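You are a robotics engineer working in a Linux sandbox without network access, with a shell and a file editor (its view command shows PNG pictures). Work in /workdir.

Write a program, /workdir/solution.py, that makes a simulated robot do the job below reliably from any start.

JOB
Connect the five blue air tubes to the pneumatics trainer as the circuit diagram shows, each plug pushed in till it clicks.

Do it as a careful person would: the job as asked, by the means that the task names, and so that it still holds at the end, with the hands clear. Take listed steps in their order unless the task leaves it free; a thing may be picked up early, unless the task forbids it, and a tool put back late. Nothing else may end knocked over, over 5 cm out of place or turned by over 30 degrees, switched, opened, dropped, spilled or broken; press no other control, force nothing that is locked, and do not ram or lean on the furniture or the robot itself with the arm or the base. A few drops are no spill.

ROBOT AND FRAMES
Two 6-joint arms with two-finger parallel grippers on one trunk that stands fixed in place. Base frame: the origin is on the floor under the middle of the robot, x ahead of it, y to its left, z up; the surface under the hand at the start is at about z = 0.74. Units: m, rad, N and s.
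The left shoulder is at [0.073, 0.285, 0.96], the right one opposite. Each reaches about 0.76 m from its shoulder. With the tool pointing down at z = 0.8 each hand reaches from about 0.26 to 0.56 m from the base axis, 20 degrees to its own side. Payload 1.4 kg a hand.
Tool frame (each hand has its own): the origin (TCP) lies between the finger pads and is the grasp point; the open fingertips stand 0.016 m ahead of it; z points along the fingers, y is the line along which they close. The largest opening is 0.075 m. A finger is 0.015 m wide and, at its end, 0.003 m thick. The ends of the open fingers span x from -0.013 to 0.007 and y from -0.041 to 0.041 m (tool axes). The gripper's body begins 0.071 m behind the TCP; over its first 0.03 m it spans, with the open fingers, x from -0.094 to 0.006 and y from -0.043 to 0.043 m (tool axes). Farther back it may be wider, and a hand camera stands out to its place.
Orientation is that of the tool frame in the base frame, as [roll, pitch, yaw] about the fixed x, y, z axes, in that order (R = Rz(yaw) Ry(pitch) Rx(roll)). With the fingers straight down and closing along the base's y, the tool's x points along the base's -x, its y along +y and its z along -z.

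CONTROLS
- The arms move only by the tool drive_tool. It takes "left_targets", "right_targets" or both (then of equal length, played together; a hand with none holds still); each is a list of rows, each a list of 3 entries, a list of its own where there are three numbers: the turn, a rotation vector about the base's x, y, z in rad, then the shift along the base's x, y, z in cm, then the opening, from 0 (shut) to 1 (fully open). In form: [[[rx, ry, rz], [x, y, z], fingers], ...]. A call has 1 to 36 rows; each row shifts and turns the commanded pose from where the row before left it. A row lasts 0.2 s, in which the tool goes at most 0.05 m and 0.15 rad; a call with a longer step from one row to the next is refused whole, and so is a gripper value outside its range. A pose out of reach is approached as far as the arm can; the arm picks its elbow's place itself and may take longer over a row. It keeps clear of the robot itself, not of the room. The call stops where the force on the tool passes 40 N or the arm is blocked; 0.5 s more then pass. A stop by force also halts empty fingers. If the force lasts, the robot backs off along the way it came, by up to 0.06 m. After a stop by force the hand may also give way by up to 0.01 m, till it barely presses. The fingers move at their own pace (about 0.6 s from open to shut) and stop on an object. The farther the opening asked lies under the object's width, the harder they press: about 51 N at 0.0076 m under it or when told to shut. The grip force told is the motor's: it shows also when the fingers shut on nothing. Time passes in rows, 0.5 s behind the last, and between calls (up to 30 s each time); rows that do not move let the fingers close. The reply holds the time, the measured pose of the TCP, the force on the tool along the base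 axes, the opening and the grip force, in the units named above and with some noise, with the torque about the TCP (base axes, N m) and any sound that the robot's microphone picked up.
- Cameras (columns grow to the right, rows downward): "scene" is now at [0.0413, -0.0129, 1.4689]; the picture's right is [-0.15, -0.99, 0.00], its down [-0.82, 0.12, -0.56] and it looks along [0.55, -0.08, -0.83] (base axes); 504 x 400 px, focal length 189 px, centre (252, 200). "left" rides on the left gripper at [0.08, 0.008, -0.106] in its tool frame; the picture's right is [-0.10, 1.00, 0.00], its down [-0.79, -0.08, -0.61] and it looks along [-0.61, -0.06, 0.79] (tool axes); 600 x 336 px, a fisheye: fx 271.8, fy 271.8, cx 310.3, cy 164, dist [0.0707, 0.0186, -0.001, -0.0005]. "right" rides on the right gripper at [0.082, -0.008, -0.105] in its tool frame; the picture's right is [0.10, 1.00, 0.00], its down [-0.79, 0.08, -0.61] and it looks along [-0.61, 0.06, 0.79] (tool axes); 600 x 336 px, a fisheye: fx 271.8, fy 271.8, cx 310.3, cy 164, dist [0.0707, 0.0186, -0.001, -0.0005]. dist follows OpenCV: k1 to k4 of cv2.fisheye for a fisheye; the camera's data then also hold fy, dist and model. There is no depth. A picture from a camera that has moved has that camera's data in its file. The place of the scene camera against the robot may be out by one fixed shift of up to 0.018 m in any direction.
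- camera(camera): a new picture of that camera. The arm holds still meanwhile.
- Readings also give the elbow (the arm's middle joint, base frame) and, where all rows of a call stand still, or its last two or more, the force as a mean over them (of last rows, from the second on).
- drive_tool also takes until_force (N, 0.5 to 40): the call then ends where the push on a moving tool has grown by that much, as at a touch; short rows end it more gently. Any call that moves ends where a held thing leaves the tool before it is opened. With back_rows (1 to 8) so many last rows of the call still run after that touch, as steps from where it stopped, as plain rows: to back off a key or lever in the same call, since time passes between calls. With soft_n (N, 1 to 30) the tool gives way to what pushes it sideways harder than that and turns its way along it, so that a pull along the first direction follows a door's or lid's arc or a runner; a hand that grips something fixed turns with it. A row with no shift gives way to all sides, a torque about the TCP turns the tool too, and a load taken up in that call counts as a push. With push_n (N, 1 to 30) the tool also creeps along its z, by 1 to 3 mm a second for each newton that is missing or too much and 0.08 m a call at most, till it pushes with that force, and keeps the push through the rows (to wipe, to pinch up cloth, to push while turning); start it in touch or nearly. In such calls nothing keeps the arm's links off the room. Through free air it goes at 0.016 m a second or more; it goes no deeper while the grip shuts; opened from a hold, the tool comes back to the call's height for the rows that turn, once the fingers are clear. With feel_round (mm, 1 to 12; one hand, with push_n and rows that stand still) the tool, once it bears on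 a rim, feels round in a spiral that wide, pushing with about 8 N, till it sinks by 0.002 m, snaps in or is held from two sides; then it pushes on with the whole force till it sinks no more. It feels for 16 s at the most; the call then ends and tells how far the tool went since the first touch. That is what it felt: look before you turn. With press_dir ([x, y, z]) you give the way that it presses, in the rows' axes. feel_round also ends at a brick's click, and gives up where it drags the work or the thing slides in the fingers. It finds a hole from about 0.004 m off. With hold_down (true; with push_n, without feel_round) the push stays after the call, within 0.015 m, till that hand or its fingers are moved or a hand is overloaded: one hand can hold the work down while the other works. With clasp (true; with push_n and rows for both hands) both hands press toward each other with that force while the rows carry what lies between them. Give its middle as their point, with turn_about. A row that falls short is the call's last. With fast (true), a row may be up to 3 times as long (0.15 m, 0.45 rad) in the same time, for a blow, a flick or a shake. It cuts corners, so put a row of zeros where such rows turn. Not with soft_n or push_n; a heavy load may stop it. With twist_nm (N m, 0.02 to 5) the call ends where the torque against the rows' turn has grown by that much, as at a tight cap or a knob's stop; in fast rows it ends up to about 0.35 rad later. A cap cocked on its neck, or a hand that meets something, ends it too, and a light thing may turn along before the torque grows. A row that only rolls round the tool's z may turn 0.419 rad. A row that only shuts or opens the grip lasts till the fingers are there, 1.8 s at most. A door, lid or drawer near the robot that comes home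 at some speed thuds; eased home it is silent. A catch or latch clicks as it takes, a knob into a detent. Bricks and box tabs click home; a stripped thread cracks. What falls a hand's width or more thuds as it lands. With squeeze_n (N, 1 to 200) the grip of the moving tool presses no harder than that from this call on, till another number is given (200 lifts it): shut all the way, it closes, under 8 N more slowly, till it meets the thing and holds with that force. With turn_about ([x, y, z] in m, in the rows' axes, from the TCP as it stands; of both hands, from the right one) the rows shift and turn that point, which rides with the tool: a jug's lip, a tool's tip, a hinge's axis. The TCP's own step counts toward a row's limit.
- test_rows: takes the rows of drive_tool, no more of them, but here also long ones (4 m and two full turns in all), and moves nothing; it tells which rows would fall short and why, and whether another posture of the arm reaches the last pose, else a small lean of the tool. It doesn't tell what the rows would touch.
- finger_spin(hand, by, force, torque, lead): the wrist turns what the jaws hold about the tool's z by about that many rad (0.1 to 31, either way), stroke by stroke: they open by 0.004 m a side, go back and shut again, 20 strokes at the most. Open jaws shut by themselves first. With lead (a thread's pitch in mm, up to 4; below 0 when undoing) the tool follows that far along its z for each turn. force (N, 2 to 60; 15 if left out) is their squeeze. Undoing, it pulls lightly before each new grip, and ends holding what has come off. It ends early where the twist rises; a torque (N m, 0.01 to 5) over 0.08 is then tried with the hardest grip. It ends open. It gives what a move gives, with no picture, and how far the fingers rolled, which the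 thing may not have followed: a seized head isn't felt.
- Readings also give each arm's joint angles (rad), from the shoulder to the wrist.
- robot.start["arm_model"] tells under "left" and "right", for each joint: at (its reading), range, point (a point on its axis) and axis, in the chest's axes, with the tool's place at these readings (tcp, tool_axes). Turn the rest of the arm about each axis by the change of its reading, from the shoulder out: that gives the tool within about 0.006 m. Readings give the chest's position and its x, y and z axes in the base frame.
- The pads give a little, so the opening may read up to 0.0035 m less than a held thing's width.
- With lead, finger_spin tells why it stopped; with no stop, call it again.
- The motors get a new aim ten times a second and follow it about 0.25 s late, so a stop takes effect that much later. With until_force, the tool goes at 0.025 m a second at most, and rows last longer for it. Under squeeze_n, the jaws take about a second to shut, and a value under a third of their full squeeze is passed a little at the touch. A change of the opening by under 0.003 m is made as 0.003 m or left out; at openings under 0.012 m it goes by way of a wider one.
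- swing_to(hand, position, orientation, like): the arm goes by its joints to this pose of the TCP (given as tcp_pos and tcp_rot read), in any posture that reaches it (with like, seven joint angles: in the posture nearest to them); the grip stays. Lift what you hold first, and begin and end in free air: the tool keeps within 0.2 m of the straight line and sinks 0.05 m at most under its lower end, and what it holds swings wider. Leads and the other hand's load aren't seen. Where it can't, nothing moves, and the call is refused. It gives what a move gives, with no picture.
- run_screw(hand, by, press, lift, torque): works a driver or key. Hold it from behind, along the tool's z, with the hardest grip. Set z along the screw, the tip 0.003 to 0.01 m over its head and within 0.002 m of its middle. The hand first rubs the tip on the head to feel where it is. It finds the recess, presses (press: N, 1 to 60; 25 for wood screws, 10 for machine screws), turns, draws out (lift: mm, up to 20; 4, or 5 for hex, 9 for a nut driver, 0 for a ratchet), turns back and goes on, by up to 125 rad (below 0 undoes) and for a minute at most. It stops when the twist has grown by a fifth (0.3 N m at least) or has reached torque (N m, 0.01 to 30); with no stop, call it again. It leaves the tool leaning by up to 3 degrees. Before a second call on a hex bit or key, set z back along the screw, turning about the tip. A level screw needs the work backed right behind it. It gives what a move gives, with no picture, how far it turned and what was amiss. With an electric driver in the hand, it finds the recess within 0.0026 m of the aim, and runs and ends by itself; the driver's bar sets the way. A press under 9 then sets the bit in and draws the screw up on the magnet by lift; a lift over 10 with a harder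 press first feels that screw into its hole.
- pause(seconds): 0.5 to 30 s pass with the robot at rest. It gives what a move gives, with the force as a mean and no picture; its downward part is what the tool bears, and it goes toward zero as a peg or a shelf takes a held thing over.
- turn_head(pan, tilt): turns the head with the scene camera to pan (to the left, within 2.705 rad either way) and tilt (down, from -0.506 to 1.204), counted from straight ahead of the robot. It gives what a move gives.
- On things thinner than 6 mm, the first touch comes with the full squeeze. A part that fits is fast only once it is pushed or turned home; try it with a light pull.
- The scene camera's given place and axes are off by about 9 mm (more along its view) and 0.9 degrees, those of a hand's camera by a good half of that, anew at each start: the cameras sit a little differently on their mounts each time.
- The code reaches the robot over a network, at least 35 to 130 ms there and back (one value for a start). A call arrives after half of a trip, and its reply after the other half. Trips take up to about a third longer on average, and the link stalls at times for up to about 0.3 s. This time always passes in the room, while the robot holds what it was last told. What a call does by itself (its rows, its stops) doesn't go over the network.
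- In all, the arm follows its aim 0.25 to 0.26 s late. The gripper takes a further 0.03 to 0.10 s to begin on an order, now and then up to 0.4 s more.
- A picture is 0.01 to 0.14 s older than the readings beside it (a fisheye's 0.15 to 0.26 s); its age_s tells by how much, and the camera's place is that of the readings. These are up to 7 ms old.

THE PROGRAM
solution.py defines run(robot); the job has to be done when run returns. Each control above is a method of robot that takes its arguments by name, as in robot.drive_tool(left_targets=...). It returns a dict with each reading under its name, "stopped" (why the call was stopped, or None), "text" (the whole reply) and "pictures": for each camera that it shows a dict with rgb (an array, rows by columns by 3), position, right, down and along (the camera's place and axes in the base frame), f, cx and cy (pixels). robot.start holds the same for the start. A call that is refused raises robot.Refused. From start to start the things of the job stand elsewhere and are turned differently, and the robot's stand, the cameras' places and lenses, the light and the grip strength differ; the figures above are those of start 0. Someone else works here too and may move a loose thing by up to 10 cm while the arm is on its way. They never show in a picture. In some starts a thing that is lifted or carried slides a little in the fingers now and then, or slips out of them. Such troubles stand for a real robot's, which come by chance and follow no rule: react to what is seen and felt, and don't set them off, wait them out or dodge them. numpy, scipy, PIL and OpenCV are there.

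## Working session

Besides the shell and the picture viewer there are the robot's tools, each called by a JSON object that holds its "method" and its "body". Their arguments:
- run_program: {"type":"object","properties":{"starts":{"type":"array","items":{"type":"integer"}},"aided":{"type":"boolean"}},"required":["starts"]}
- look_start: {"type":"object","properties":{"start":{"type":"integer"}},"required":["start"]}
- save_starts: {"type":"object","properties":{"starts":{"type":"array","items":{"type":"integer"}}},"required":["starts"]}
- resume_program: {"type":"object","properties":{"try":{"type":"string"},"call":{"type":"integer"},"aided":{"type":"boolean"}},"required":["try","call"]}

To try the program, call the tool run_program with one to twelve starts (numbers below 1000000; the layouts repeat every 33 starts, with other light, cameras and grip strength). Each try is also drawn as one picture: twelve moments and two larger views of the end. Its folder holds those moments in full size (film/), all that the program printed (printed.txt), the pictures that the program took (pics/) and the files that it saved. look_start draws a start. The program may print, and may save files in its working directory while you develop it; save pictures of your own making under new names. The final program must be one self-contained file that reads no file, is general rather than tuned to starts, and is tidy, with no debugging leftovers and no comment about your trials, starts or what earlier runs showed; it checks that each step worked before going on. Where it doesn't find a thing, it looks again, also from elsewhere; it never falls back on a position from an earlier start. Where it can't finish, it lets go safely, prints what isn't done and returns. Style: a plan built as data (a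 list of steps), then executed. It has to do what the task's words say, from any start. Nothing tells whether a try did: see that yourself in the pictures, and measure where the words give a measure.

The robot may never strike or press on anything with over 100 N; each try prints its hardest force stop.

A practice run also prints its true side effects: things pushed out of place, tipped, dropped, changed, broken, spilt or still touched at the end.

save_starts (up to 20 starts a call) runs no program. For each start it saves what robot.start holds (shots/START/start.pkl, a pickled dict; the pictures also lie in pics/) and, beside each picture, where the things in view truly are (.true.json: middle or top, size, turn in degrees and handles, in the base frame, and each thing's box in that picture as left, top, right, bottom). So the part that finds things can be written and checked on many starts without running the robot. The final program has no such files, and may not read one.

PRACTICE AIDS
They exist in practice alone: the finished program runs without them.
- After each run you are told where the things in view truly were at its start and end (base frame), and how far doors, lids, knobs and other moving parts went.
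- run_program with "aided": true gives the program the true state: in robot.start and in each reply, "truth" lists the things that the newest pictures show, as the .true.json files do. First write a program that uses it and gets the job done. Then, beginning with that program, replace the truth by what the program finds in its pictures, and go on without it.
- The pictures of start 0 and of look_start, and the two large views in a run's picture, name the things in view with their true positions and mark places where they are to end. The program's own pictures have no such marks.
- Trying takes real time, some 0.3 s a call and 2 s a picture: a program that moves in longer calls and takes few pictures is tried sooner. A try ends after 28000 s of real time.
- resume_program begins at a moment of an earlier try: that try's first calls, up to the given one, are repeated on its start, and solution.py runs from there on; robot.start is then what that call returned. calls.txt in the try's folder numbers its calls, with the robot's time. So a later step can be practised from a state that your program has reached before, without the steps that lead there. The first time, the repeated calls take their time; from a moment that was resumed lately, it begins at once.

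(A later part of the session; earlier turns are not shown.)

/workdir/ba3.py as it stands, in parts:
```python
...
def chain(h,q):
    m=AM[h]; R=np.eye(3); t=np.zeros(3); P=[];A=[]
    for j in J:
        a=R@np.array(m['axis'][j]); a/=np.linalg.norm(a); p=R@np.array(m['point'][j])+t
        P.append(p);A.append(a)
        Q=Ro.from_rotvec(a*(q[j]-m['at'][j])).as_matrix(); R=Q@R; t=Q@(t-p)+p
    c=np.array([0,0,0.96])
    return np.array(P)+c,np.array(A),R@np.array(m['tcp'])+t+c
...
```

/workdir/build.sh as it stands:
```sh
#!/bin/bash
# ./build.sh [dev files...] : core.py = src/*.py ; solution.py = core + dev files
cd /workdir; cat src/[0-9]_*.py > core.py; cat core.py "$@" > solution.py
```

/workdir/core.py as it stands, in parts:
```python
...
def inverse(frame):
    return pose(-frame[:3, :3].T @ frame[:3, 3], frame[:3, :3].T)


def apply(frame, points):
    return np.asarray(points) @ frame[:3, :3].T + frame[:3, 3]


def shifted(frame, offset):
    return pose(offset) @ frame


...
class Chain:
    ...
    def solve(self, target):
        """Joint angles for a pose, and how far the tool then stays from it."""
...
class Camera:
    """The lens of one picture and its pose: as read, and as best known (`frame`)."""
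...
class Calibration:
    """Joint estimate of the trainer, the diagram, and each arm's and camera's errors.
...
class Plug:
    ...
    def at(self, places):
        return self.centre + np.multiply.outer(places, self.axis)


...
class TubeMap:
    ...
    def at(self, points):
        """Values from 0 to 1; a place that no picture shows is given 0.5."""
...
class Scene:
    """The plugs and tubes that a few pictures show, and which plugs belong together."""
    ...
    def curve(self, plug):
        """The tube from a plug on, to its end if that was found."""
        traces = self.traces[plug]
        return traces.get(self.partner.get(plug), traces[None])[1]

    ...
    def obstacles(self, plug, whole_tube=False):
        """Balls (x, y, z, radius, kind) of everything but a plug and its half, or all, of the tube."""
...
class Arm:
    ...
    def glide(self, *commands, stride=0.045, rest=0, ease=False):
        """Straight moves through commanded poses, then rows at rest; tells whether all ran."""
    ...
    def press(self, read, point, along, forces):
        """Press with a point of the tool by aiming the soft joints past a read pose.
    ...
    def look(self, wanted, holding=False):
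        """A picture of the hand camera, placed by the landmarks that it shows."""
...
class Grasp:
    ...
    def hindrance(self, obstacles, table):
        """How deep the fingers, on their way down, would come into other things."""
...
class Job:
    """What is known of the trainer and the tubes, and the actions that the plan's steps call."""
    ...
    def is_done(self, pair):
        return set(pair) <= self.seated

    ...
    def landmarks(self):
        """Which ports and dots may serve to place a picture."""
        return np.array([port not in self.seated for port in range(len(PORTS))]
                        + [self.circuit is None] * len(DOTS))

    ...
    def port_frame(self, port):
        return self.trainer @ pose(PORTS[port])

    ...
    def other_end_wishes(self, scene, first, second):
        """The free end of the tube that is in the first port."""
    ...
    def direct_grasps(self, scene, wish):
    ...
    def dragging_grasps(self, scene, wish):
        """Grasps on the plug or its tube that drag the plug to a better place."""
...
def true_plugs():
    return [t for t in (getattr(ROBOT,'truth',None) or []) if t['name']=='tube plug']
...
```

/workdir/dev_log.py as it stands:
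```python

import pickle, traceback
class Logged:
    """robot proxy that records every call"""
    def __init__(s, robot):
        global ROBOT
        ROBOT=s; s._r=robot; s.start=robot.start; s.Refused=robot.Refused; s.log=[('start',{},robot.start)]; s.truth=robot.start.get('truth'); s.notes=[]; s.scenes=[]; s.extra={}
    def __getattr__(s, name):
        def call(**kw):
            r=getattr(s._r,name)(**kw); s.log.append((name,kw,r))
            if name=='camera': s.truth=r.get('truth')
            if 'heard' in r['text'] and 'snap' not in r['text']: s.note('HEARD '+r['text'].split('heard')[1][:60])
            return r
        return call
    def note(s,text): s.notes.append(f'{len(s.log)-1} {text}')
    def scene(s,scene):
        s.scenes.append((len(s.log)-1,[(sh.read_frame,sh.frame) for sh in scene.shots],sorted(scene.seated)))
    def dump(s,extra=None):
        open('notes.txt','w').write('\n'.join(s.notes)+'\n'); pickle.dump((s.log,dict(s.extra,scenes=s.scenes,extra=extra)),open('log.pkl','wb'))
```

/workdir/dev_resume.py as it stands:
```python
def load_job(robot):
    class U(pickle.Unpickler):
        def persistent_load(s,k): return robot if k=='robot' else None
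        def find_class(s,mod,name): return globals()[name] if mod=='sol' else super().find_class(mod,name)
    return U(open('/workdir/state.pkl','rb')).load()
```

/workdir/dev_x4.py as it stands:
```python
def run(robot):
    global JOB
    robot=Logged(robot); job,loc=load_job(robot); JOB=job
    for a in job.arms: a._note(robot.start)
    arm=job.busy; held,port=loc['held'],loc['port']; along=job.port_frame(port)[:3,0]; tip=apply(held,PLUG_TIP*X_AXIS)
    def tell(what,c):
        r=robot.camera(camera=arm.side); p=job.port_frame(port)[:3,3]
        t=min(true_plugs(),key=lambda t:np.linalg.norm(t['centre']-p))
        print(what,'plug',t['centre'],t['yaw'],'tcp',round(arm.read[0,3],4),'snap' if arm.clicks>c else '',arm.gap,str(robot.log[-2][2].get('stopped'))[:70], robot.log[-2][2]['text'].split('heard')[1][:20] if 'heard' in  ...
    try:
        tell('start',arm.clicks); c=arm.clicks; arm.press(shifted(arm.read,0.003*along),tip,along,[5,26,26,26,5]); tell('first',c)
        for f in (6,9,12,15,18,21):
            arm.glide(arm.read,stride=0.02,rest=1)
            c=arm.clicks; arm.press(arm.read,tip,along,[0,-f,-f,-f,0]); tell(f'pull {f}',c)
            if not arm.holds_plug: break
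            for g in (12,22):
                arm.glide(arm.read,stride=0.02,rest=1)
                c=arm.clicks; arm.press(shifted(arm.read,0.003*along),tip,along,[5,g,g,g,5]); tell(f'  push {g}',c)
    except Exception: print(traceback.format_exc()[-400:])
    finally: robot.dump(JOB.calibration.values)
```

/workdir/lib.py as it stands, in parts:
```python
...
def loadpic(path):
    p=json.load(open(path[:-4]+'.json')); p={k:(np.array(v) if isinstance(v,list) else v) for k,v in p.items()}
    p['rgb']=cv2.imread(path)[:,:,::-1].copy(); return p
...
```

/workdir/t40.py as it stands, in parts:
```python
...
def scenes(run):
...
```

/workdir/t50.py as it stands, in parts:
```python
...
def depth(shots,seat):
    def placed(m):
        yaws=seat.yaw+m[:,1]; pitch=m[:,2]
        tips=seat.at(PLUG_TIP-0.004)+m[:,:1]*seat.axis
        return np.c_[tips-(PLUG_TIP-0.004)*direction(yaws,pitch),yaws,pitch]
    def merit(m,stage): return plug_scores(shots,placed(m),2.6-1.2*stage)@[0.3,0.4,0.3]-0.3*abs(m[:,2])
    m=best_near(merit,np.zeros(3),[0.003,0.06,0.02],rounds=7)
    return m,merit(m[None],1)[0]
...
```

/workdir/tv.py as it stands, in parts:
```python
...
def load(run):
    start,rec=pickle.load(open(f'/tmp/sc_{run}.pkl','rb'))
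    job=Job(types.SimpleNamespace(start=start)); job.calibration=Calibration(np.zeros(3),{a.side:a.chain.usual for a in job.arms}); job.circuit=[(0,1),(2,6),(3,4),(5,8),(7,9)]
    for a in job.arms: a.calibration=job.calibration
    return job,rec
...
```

View /workdir/v/a.png

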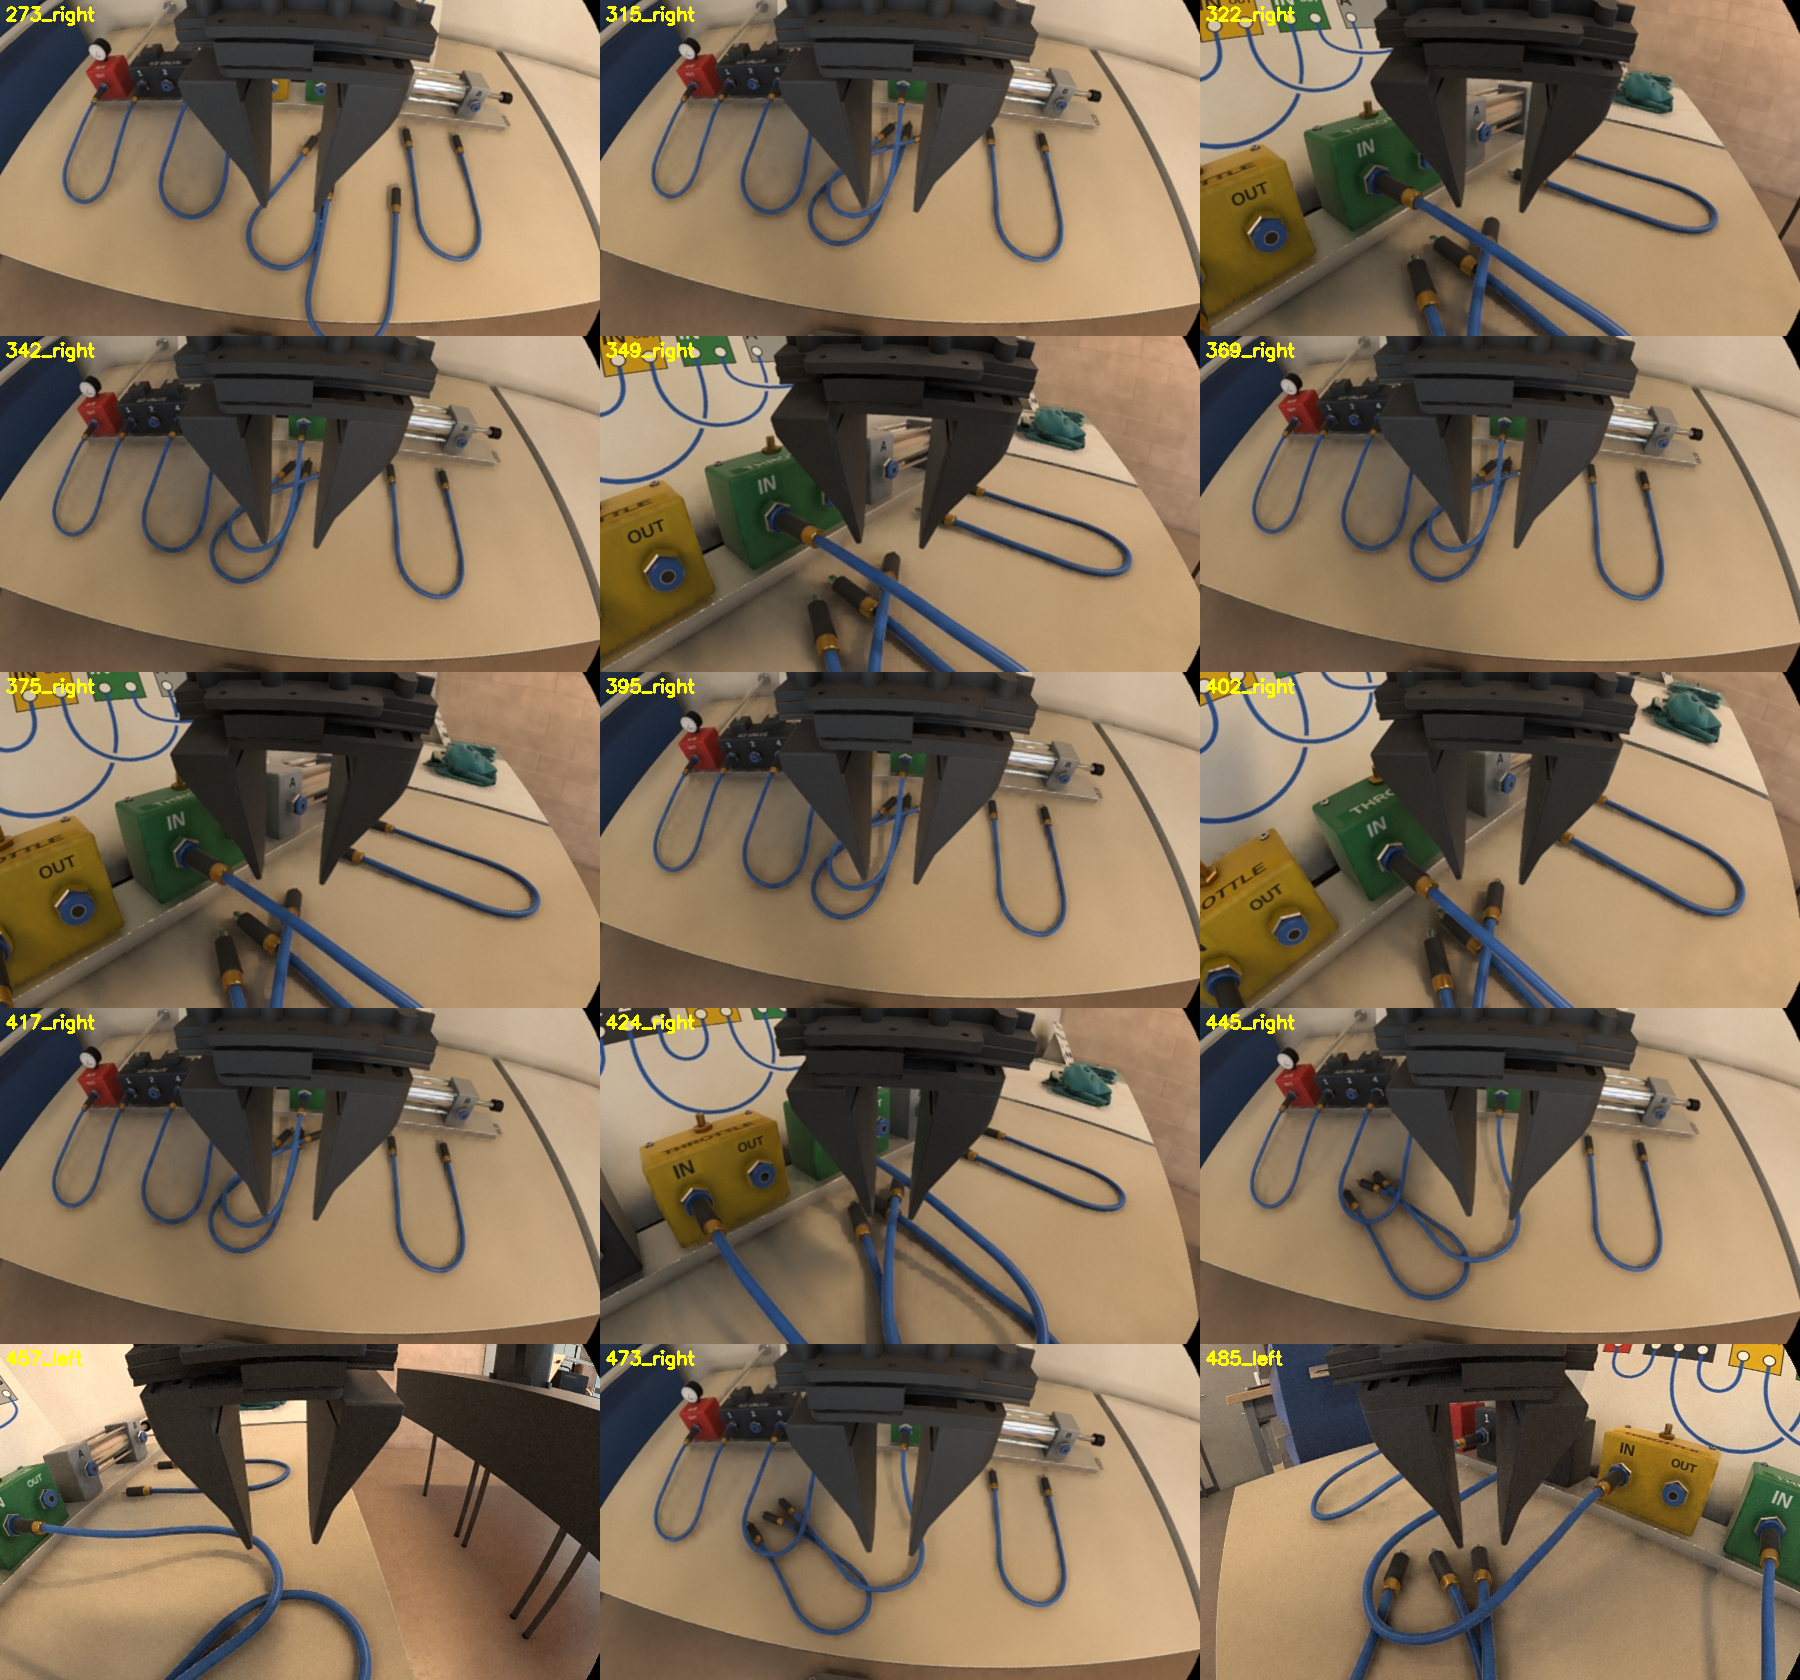

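```bash
cd /workdir && export OMP_NUM_THREADS=1 OPENBLAS_NUM_THREADS=1; cat t45.py; cat > t52.py <<'EOF'
"""t52.py LOGRUN PICRUN seated pair pic,pic,pic,pic ... : rebuild scenes of an unlogged run from its pictures"""
import sys,pickle,types,numpy as np,lib,cv2
from core import *
import core
np.set_printoptions(suppress=True,precision=3,linewidth=200)
def make_job(logrun):
    log,ex=pickle.load(open(f'runs/{logrun}/log.pkl','rb'))
    job=Job(types.SimpleNamespace(start=log[0][2])); c=job.calibration=Calibration(ex['extra'][:3],{a.side:a.chain.usual for a in job.arms}); job.circuit=[(0,1),(2,6),(3,4),(5,8),(7,9)]
    c.values=c.prior=ex['extra']; c.spread=c.spread*0.01; c.covariance=np.diag(c.spread**2)
    for a in job.arms: a.calibration=c
    return job
def scene_of(job,picrun,names,gap=0.024):
    shots=[]
    for n in names:
        arm=job.arms['right' in n]; p=lib.loadpic(f'runs/{picrun}/pics/{n}.png'); p['dist']=np.array(p['dist'])
        arm.read=Camera(p).read_frame@inverse(arm.camera_in_tool); arm.angles=arm.chain.solve(arm.read)[0]; arm.gap=gap
        arm.robot=types.SimpleNamespace(camera=lambda camera:{'pictures':{camera:p}})
        shots.append(arm.look(job.landmarks())); job.busy=arm
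    return Scene(shots,job.calibration,job.seated,[p for p in job.circuit if job.is_done(p)])
if __name__=='__main__':
    job=make_job(sys.argv[1]); job.seated=set(eval(sys.argv[3])); pair=eval(sys.argv[4])
    for names in sys.argv[5:]:
        sc=scene_of(job,sys.argv[2],names.split(','))
        print([(apply(inverse(sc.table),p.centre).round(3).tolist(),round(p.yaw,2)) for p in sc.loose])
        wishes=list(job.other_end_wishes(sc,*pair))
        for w in wishes:
            print('wish',apply(inverse(sc.table),w.plug.centre),w.doubt)
            for g in list(job.direct_grasps(sc,w))+sorted(job.dragging_grasps(sc,w),key=lambda g:g.cost)[:6]:
                print('  ',g.arm.side,g.port,apply(inverse(sc.table),g.plug.centre),round(g.plug.yaw,2),g.tilt,g.place,g.gap,'cost',round(g.cost,2),'hind',round(g.hindrance(sc.obstacles(w.plug),sc.table)*1e3,1))
        print('seated tube',apply(inverse(sc.table),sc.curve(sc.seated[pair[0]])[:12:2]))
EOF
python3 t52.py 042_start1132 039_start1132 0,1,3,4,6 6,2 313_right,315_right,317_right,320_right 393_right,395_right,397_right,399_right
```

```text
"""t45.py CORE RUN:call,call ... top views from logged scenes"""
import lib,viz
from t40 import *
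ims=[]
for spec in sys.argv[2:]:
    run,calls=spec.split(':'); calls=list(map(int,calls.split(',')))
    for call,job,shots,T in scenes(run):
        if call not in calls: continue
        sc=Scene(shots,job.calibration,job.seated,[p for p in job.circuit if job.is_done(p)])
        im=viz.topview(shots,sc.table,sc.plugs,[sc.curve(p) for p in sc.plugs]); cv2.putText(im,f'{run} {call}',(5,370),0,0.6,(255,255,0),2); ims.append(im)
lib.save('a',lib.grid(ims,2),1)
[([-0.047, -0.339, 0.007], np.float64(-0.56)), ([-0.038, -0.57, 0.006], np.float64(-0.03)), ([-0.037, -0.487, 0.006], np.float64(-0.02)), ([-0.055, -0.396, 0.009], np.float64(-1.07)), ([-0.045, -0.367, 0.005], np.float64(-0.12))]
certainty 16.302
wish [-0.055 -0.396  0.009] 0.0
   right 2 [-0.055 -0.396  0.009] -1.07 0.6 -0.01 0.03 cost 1.25 hind 0.4
   left None [-0.162 -0.282  0.014] -2.75 0.35 -0.0 0.024 cost 2.86 hind 0.0
   right None [-0.162 -0.282  0.014] 0.4 0.0 -0.0 0.019 cost 2.93 hind 0.4
   left None [-0.093 -0.324  0.009] -1.15 0.35 -0.0 0.019 cost 4.54 hind 5.5
   right None [-0.093 -0.324  0.009] -1.15 0.35 -0.0 0.019 cost 4.54 hind 5.5
   right None [-0.055 -0.396  0.009] -1.07 0.35 -0.01 0.024 cost 5.0 hind 0.0
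   right None [-0.176 -0.293  0.014] 0.94 0.0 -0.0 0.03 cost 5.28 hind 0.0
seated tube [[-0.032 -0.358  0.045]
 [-0.044 -0.358  0.044]
 [-0.056 -0.358  0.042]
 [-0.068 -0.358  0.041]
 [-0.08  -0.358  0.039]
 [-0.091 -0.358  0.034]]
[([-0.038, -0.571, 0.006], np.float64(-0.01)), ([-0.037, -0.487, 0.006], np.float64(-0.02)), ([-0.045, -0.396, 0.007], np.float64(-0.99)), ([-0.045, -0.34, 0.005], np.float64(-0.56)), ([-0.041, -0.363, 0.006], np.float64(-0.09))]
certainty 35.7147
wish [-0.045 -0.396  0.007] 0.0
   right 2 [-0.045 -0.396  0.007] -0.99 0.6 -0.01 0.024 cost 1.34 hind 0.3
   right None [-0.045 -0.396  0.007] -0.99 0.35 -0.01 0.03 cost 3.48 hind 0.0
   left None [-0.087 -0.327  0.011] -1.05 0.35 -0.0 0.03 cost 3.68 hind 4.9
   right None [-0.087 -0.327  0.011] -1.05 0.35 -0.0 0.03 cost 3.68 hind 4.9
   right None [-0.17  -0.289  0.01 ] 0.81 0.0 -0.0 0.03 cost 4.28 hind 0.0
   right None [-0.155 -0.279  0.01 ] 0.32 0.35 -0.0 0.03 cost 4.56 hind 4.6
   right None [-0.096 -0.312  0.008] -0.93 0.35 -0.0 0.03 cost 5.92 hind 6.4
seated tube [[-0.032 -0.358  0.045]
 [-0.044 -0.356  0.044]
 [-0.056 -0.356  0.042]
 [-0.068 -0.356  0.041]
 [-0.079 -0.356  0.039]
 [-0.091 -0.355  0.038]]
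```

```bash
cd /workdir && export OMP_NUM_THREADS=1 OPENBLAS_NUM_THREADS=1; cat > t53.py <<'EOF'
import sys,re; runs=sys.argv[2:]; out=sys.argv[1]; sys.argv[1:]=['core']
from t40 import *
rows=[]
for run in runs:
    G={}; cur=None
    for l in open(f'runs/{run}/notes.txt'):
        w=l.split()
        if len(w)<2: continue
        if w[1]=='GRASP':
            m=re.match(r'(\d+) GRASP \[(\d), (\d)\] (\w+) (\w+) \[(.*?)\]',l); cur=G[int(m[1])]=dict(run=run,call=int(m[1]),pair=(int(m[2]),int(m[3])),port=m[5],pos=np.array(m[6].split(),float),lags=[],trouble='',resync=0)
        elif w[1]=='lag' and cur: cur['lags'].append(np.linalg.norm(np.array(l.split('[')[1].split(']')[0].split(),float)))
        elif w[1]=='TROUBLE' and cur: cur['trouble']=' '.join(w[2:])
        elif w[1]=='resync' and cur: cur['resync']+=1
    for call,job,shots,T in scenes(run):
        g=G.get(call)
        if not g: continue
        g['started']=g['pair'][0] in job.seated; g['cross']=[]
        if g['port']!='None' and job.seated:
            sc=Scene(shots,job.calibration,job.seated,[p for p in job.circuit if job.is_done(p)])
            plug=min(sc.loose,key=lambda p:np.linalg.norm(apply(inverse(sc.table),p.centre)-g['pos']))
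            own=np.vstack([plug.at(np.arange(0.015,-0.02,-0.006)),sc.curve(plug)[:25]])
            for port,seat in sc.seated.items():
                fix=np.vstack([seat.at(np.arange(0.009,-0.02,-0.006)),sc.curve(seat)[:18]])
                d=np.linalg.norm(own[:,None,:2]-fix[:,:2],axis=-1)+(own[:,None,2]>fix[:,2]-0.004)
                if d.min()<0.006: i,j=np.unravel_index(d.argmin(),d.shape); g['cross'].append((port,int(i*6-36),int(j*6)))
        rows.append(g)
pickle.dump(rows,open(out,'wb'))
EOF
R=$(ls runs/0{29,30,31,32,42}_*/log.pkl | cut -d/ -f2); A=$(echo "$R" | awk 'NR%2'); B=$(echo "$R" | awk 'NR%2==0'); (timeout 560 python3 t53.py /tmp/d1.pkl $A & timeout 560 python3 t53.py /tmp/d2.pkl $B; wait); cat > t54.py <<'EOF'
import pickle,numpy as np
rows=pickle.load(open('/tmp/d1.pkl','rb'))+pickle.load(open('/tmp/d2.pkl','rb'))
for name,sel in (('first',lambda g:g['port']!='None' and not g['started']),('second',lambda g:g['port']!='None' and g['started']),('drag first',lambda g:g['port']=='None' and not g['started']),('drag second',lambda g:g['port']=='None' and g['started'])):
    L=[max(g['lags']) for g in rows if sel(g) and g['lags']]; print(name,len(L),np.percentile(L,[5,50,90,95,99,100]).round(1))
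for g in rows:
    if g['lags'] and (g['cross'] or max(g['lags'])>11 or g['trouble']): print(g['run'],g['call'],g['pair'],g['port'],g['started'],g['cross'],'lag',round(max(g['lags']),1),int(np.argmax(g['lags'])),len(g['lags']),g['resync'],g['trouble'])
EOF
python3 t54.py
```

```text
Traceback (most recent call last):
  File "/workdir/t54.py", line 4, in <module>
    L=[max(g['lags']) for g in rows if sel(g) and g['lags']]; print(name,len(L),np.percentile(L,[5,50,90,95,99,100]).round(1))
                                       ~~~^^^
  File "/workdir/t54.py", line 3, in <lambda>
    for name,sel in (('first',lambda g:g['port']!='None' and not g['started']),('second',lambda g:g['port']!='None' and g['started']),('drag first',lambda g:g['port']=='None' and not g['started']),('drag second',lambda g:g['port']=='None' and g['started'])):
                                       ~^^^^^^^^
TypeError: tuple indices must be integers or slices, not str
```

```bash
cd /workdir && export OMP_NUM_THREADS=1 OPENBLAS_NUM_THREADS=1; R=$(ls runs/0{29,30,31,32,42}_*/log.pkl | cut -d/ -f2); A=$(echo "$R" | awk 'NR%2'); B=$(echo "$R" | awk 'NR%2==0'); (python3 t53.py /tmp/e1.pkl $A & python3 t53.py /tmp/e2.pkl $B; wait); sed -i 's#/tmp/d\([12]\)#/tmp/e\1#g' t54.py; python3 t54.py
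```

```text
Still running in the background as job /tmp/bash_jobs.1000/34fbfa5a871c (pid 4619).
```

```bash
cat /tmp/bash_jobs.1000/34fbfa5a871c/stdout /tmp/bash_jobs.1000/34fbfa5a871c/stderr | cut -c1-140
```

```text
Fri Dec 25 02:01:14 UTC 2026
first 181 [ 3.7  5.6  8.4  9.9 21.6 23.9]
second 176 [ 3.8  5.7  8.3  9.3 13.5 14.6]
drag first 4 [3.3 4.6 7.1 7.4 7.7 7.8]
drag second 39 [ 2.8  4.7  8.8  9.7 11.1 11.3]
029_start41 259 (6, 2) 2 True [(4, 24, 132)] lag 7.1 6 10 0 
030_start34 151 (4, 3) 3 True [(1, -36, 90)] lag 6.9 7 10 0 
030_start52 383 (7, 9) None False [] lag 7.8 5 26 0 the fingers have lost their hold
030_start57 378 (8, 5) 5 True [(6, -30, 132)] lag 8.4 8 10 0 
030_start57 466 (9, 7) None True [] lag 11.3 3 4 0 
032_start119 230 (2, 6) 6 True [(4, 18, 132)] lag 8.8 0 10 0 
032_start122 142 (3, 4) 3 False [(1, 114, 132)] lag 6.7 0 10 0 
032_start127 238 (6, 2) 2 True [(4, 24, 102)] lag 10.3 1 2 0 the fingers have lost their hold
032_start131 239 (2, 6) 6 True [(4, 18, 120)] lag 8.2 2 10 0 
042_start1132 392 (5, 8) 8 False [] lag 12.0 5 13 0 
042_start1132 457 (8, 5) 5 True [] lag 11.9 10 17 1 
042_start1132 610 (9, 7) 7 True [(8, -36, 120)] lag 13.6 9 17 2 
029_start44 239 (2, 6) 6 True [(4, 12, 126)] lag 7.7 0 10 0 
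030_start55 266 (6, 2) 2 True [(4, 30, 120)] lag 7.1 6 17 0 
030_start58 407 (5, 8) 8 False [] lag 23.9 8 9 0 the tube is caught
030_start58 620 (2, 6) 6 True [(4, 96, 132)] lag 8.2 2 8 0 
031_start101 234 (2, 6) 6 True [(4, 12, 132)] lag 9.9 0 10 0 
031_start108 237 (6, 2) 2 True [(4, 30, 120)] lag 8.3 2 10 0 
031_start111 45 (0, 1) 0 False [] lag 5.8 0 9 5 the left hand does not get where it should
031_start111 87 (0, 1) 0 False [] lag 23.3 0 1 0 the tube is caught
031_start113 405 (9, 7) 7 True [] lag 14.6 9 16 1 
031_start132 254 (6, 2) 2 True [(4, 30, 126)] lag 8.8 2 10 0 
031_start132 298 (5, 8) 5 False [(6, 72, 126)] lag 11.2 5 9 0 
032_start116 126 (3, 4) 3 False [] lag 6.4 10 19 0 the plug does not go into valve 4
032_start120 311 (5, 8) 5 False [(4, 36, 96)] lag 8.6 2 9 0 
032_start126 348 (8, 5) 5 True [(6, -36, 120)] lag 9.2 13 17 1 
032_start126 481 (7, 9) 9 False [] lag 21.2 8 9 0 the tube is caught
032_start126 514 (7, 9) 9 False [] lag 20.7 8 9 0 the tube is caught
032_start126 542 (7, 9) 7 False [] lag 11.1 2 10 0 
032_start130 161 (4, 3) 3 True [(1, -36, 78)] lag 6.9 1 9 0 
032_start130 344 (8, 5) 5 True [] lag 13.4 2 11 0 
042_start1108 396 (8, 5) 5 True [(6, 36, 114)] lag 11.3 5 9 0 
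042_start1108 433 (7, 9) 7 False [(8, 96, 114)] lag 5.0 7 13 0 
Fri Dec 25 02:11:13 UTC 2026
```

```bash
cd /workdir && export OMP_NUM_THREADS=1 OPENBLAS_NUM_THREADS=1; python3 - <<'EOF'
s=open('dev_x4.py').read()
a=s.index("        for f in (6,9"); b=s.index("    except Exception")
s=s[:a]+'''        def depth():
            p=job.port_frame(port)[:3,3]; return min(true_plugs(),key=lambda t:np.linalg.norm(t['centre']-p))['centre'][0]
        def act(f,shift=0.0):
            arm.glide(arm.read,stride=0.02,rest=1); c=arm.clicks
            arm.press(shifted(arm.read,shift*along),tip,along,[0,f,f,f,0] if f<0 else [5,f,f,f,5]); tell(f'{f}',c)
        for goal in (0.477,0.476,0.475):
            f=11.5
            while depth()>goal+1e-4 and f<16: act(-f); f+=0.5
            if depth()<0.473: break
            for g in (12,15,18,21):
                act(g)
                if depth()>0.4785: break
        print([r.get('heard') for n,k,r in robot.log if r.get('heard')])
'''+s[b:]
open('dev_x4.py','w').write(s)
EOF
./build.sh dev_log.py dev_resume.py dev_x4.py
```

```text
(no output)
```

{"method": "resume_program", "body": {"try": "032_start115", "call": 76, "aided": true}}

```text
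start 115: the program ran to its end; ended at 124 s after 18 calls; force stops 0; side effects: air tube b is still touched; picture: runs/043_start115/film.png
truly, at the start (base frame, m): blue air tube middle [0.349, 0.405, 0.744]; tube plug middle [0.462, 0.42, 0.746], turned -104.0 degrees; tube plug middle [0.442, 0.339, 0.746], turned -104.0 degrees; blue air tube middle [0.32, 0.268, 0.744]; tube plug middle [0.432, 0.25, 0.746], turned -121.0 degrees; tube plug middle [0.389, 0.178, 0.746], turned -121.0 degrees; blue air tube middle [0.316, 0.074, 0.744]; tube plug middle [0.425, 0.109, 0.746], turned -94.0 degrees; tube plug middle [0.419, 0.025, 0.746], turned -94.0 degrees; blue air tube middle [0.333, -0.031, 0.744]; tube plug middle [0.447, -0.036, 0.746], turned -114.0 degrees; tube plug middle [0.413, -0.113, 0.746], turned -114.0 degrees; blue air tube middle [0.323, -0.293, 0.744]; tube plug middle [0.411, -0.22, 0.746], turned -72.0 degrees; tube plug middle [0.437, -0.3, 0.746], turned -72.0 degrees; circuit diagram middle [0.657, 0.009, 0.873], turned -89.0 degrees
truly, at the end (base frame, m): blue air tube middle [0.347, 0.312, 0.759]; tube plug middle [0.421, 0.409, 0.746], turned -61.0 degrees; tube plug middle [0.469, 0.277, 0.781], turned -89.0 degrees; blue air tube middle [0.32, 0.268, 0.744]; tube plug middle [0.432, 0.25, 0.746], turned -121.0 degrees; tube plug middle [0.389, 0.178, 0.746], turned -121.0 degrees; blue air tube middle [0.316, 0.074, 0.744]; tube plug middle [0.425, 0.109, 0.746], turned -94.0 degrees; tube plug middle [0.419, 0.025, 0.746], turned -94.0 degrees; blue air tube middle [0.333, -0.031, 0.744]; tube plug middle [0.447, -0.036, 0.746], turned -114.0 degrees; tube plug middle [0.413, -0.113, 0.746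], turned -114.0 degrees; blue air tube middle [0.323, -0.293, 0.744]; tube plug middle [0.411, -0.22, 0.746], turned -72.0 degrees; tube plug middle [0.437, -0.3, 0.746], turned -72.0 degrees; circuit diagram middle [0.657, 0.009, 0.873], turned -89.0 degrees
start plug [0.475, 0.275, 0.785] -90.0 tcp 0.4662  0.0103 None 
first plug [0.479, 0.275, 0.785] -90.0 tcp 0.4686 snap 0.0103 stopped in row 9 (left hand): the arm was blocked; the commanded pose  : snap
stops so far:
-11.5 plug [0.479, 0.275, 0.785] -90.0 tcp 0.4694  0.0103 None 
-12.0 plug [0.477, 0.275, 0.785] -90.0 tcp 0.4683  0.0103 None 
12 plug [0.479, 0.275, 0.785] -90.0 tcp 0.4708  0.0103 None 
-11.5 plug [0.477, 0.275, 0.785] -90.0 tcp 0.4682  0.0103 None 
-12.0 plug [0.469, 0.277, 0.781] -89.0 tcp 0.4605  0.0103 None : pop
stops so far: 
['snap', 'pop']
```

```bash
cd /workdir; ls; wc -l src/*; diff -r src src_039 && echo same
```

```text
am1.py
ba.py
ba2.py
ba3.py
body.py
body_push.py
build.sh
core.py
core_old.py
dev_cal.py
dev_cap.py
dev_log.py
dev_resume.py
dev_run.py
dev_x1.py
dev_x2.py
dev_x3.py
dev_x4.py
ed.py
final.py
head.py
held.py
lib.py
mkstate.py
nt.sh
pics
rep.sh
replay.py
runs
shots
showpics.py
solution.py
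solution_035.py
solution_039.py
src
src_022
src_023
src_030
src_031
src_035
src_039
start0
state.pkl
stats.py
t1.py
t10.py
t11.py
t12.py
t13.py
t14.py
t15.py
t16.py
t17.py
t18.py
t19.py
t2.py
t20.py
t21.py
t22.py
t23.py
t24.py
t25.py
t26.py
t27.py
t28.py
t29.py
t3.py
t30.py
t31.py
t32.py
t33.py
t34.py
t35.py
t36.py
t37.py
t38.py
t39.py
t4.py
t40.py
t41.py
t42.py
t43.py
t44.py
t45.py
t46.py
t47.py
t48.py
t49.py
t5.py
t50.py
t51.py
t52.py
t53.py
t54.py
t6.py
t7.py
t8.py
t9.py
tv.py
v
viz.py
  281 src/0_base.py
  366 src/1_calib.py
  377 src/2_plugs.py
  174 src/3_arm.py
  118 src/4_grasp.py
  494 src/5_job.py
   57 src/6_plan.py
   32 src/9_debug.py
 1899 total
same
```

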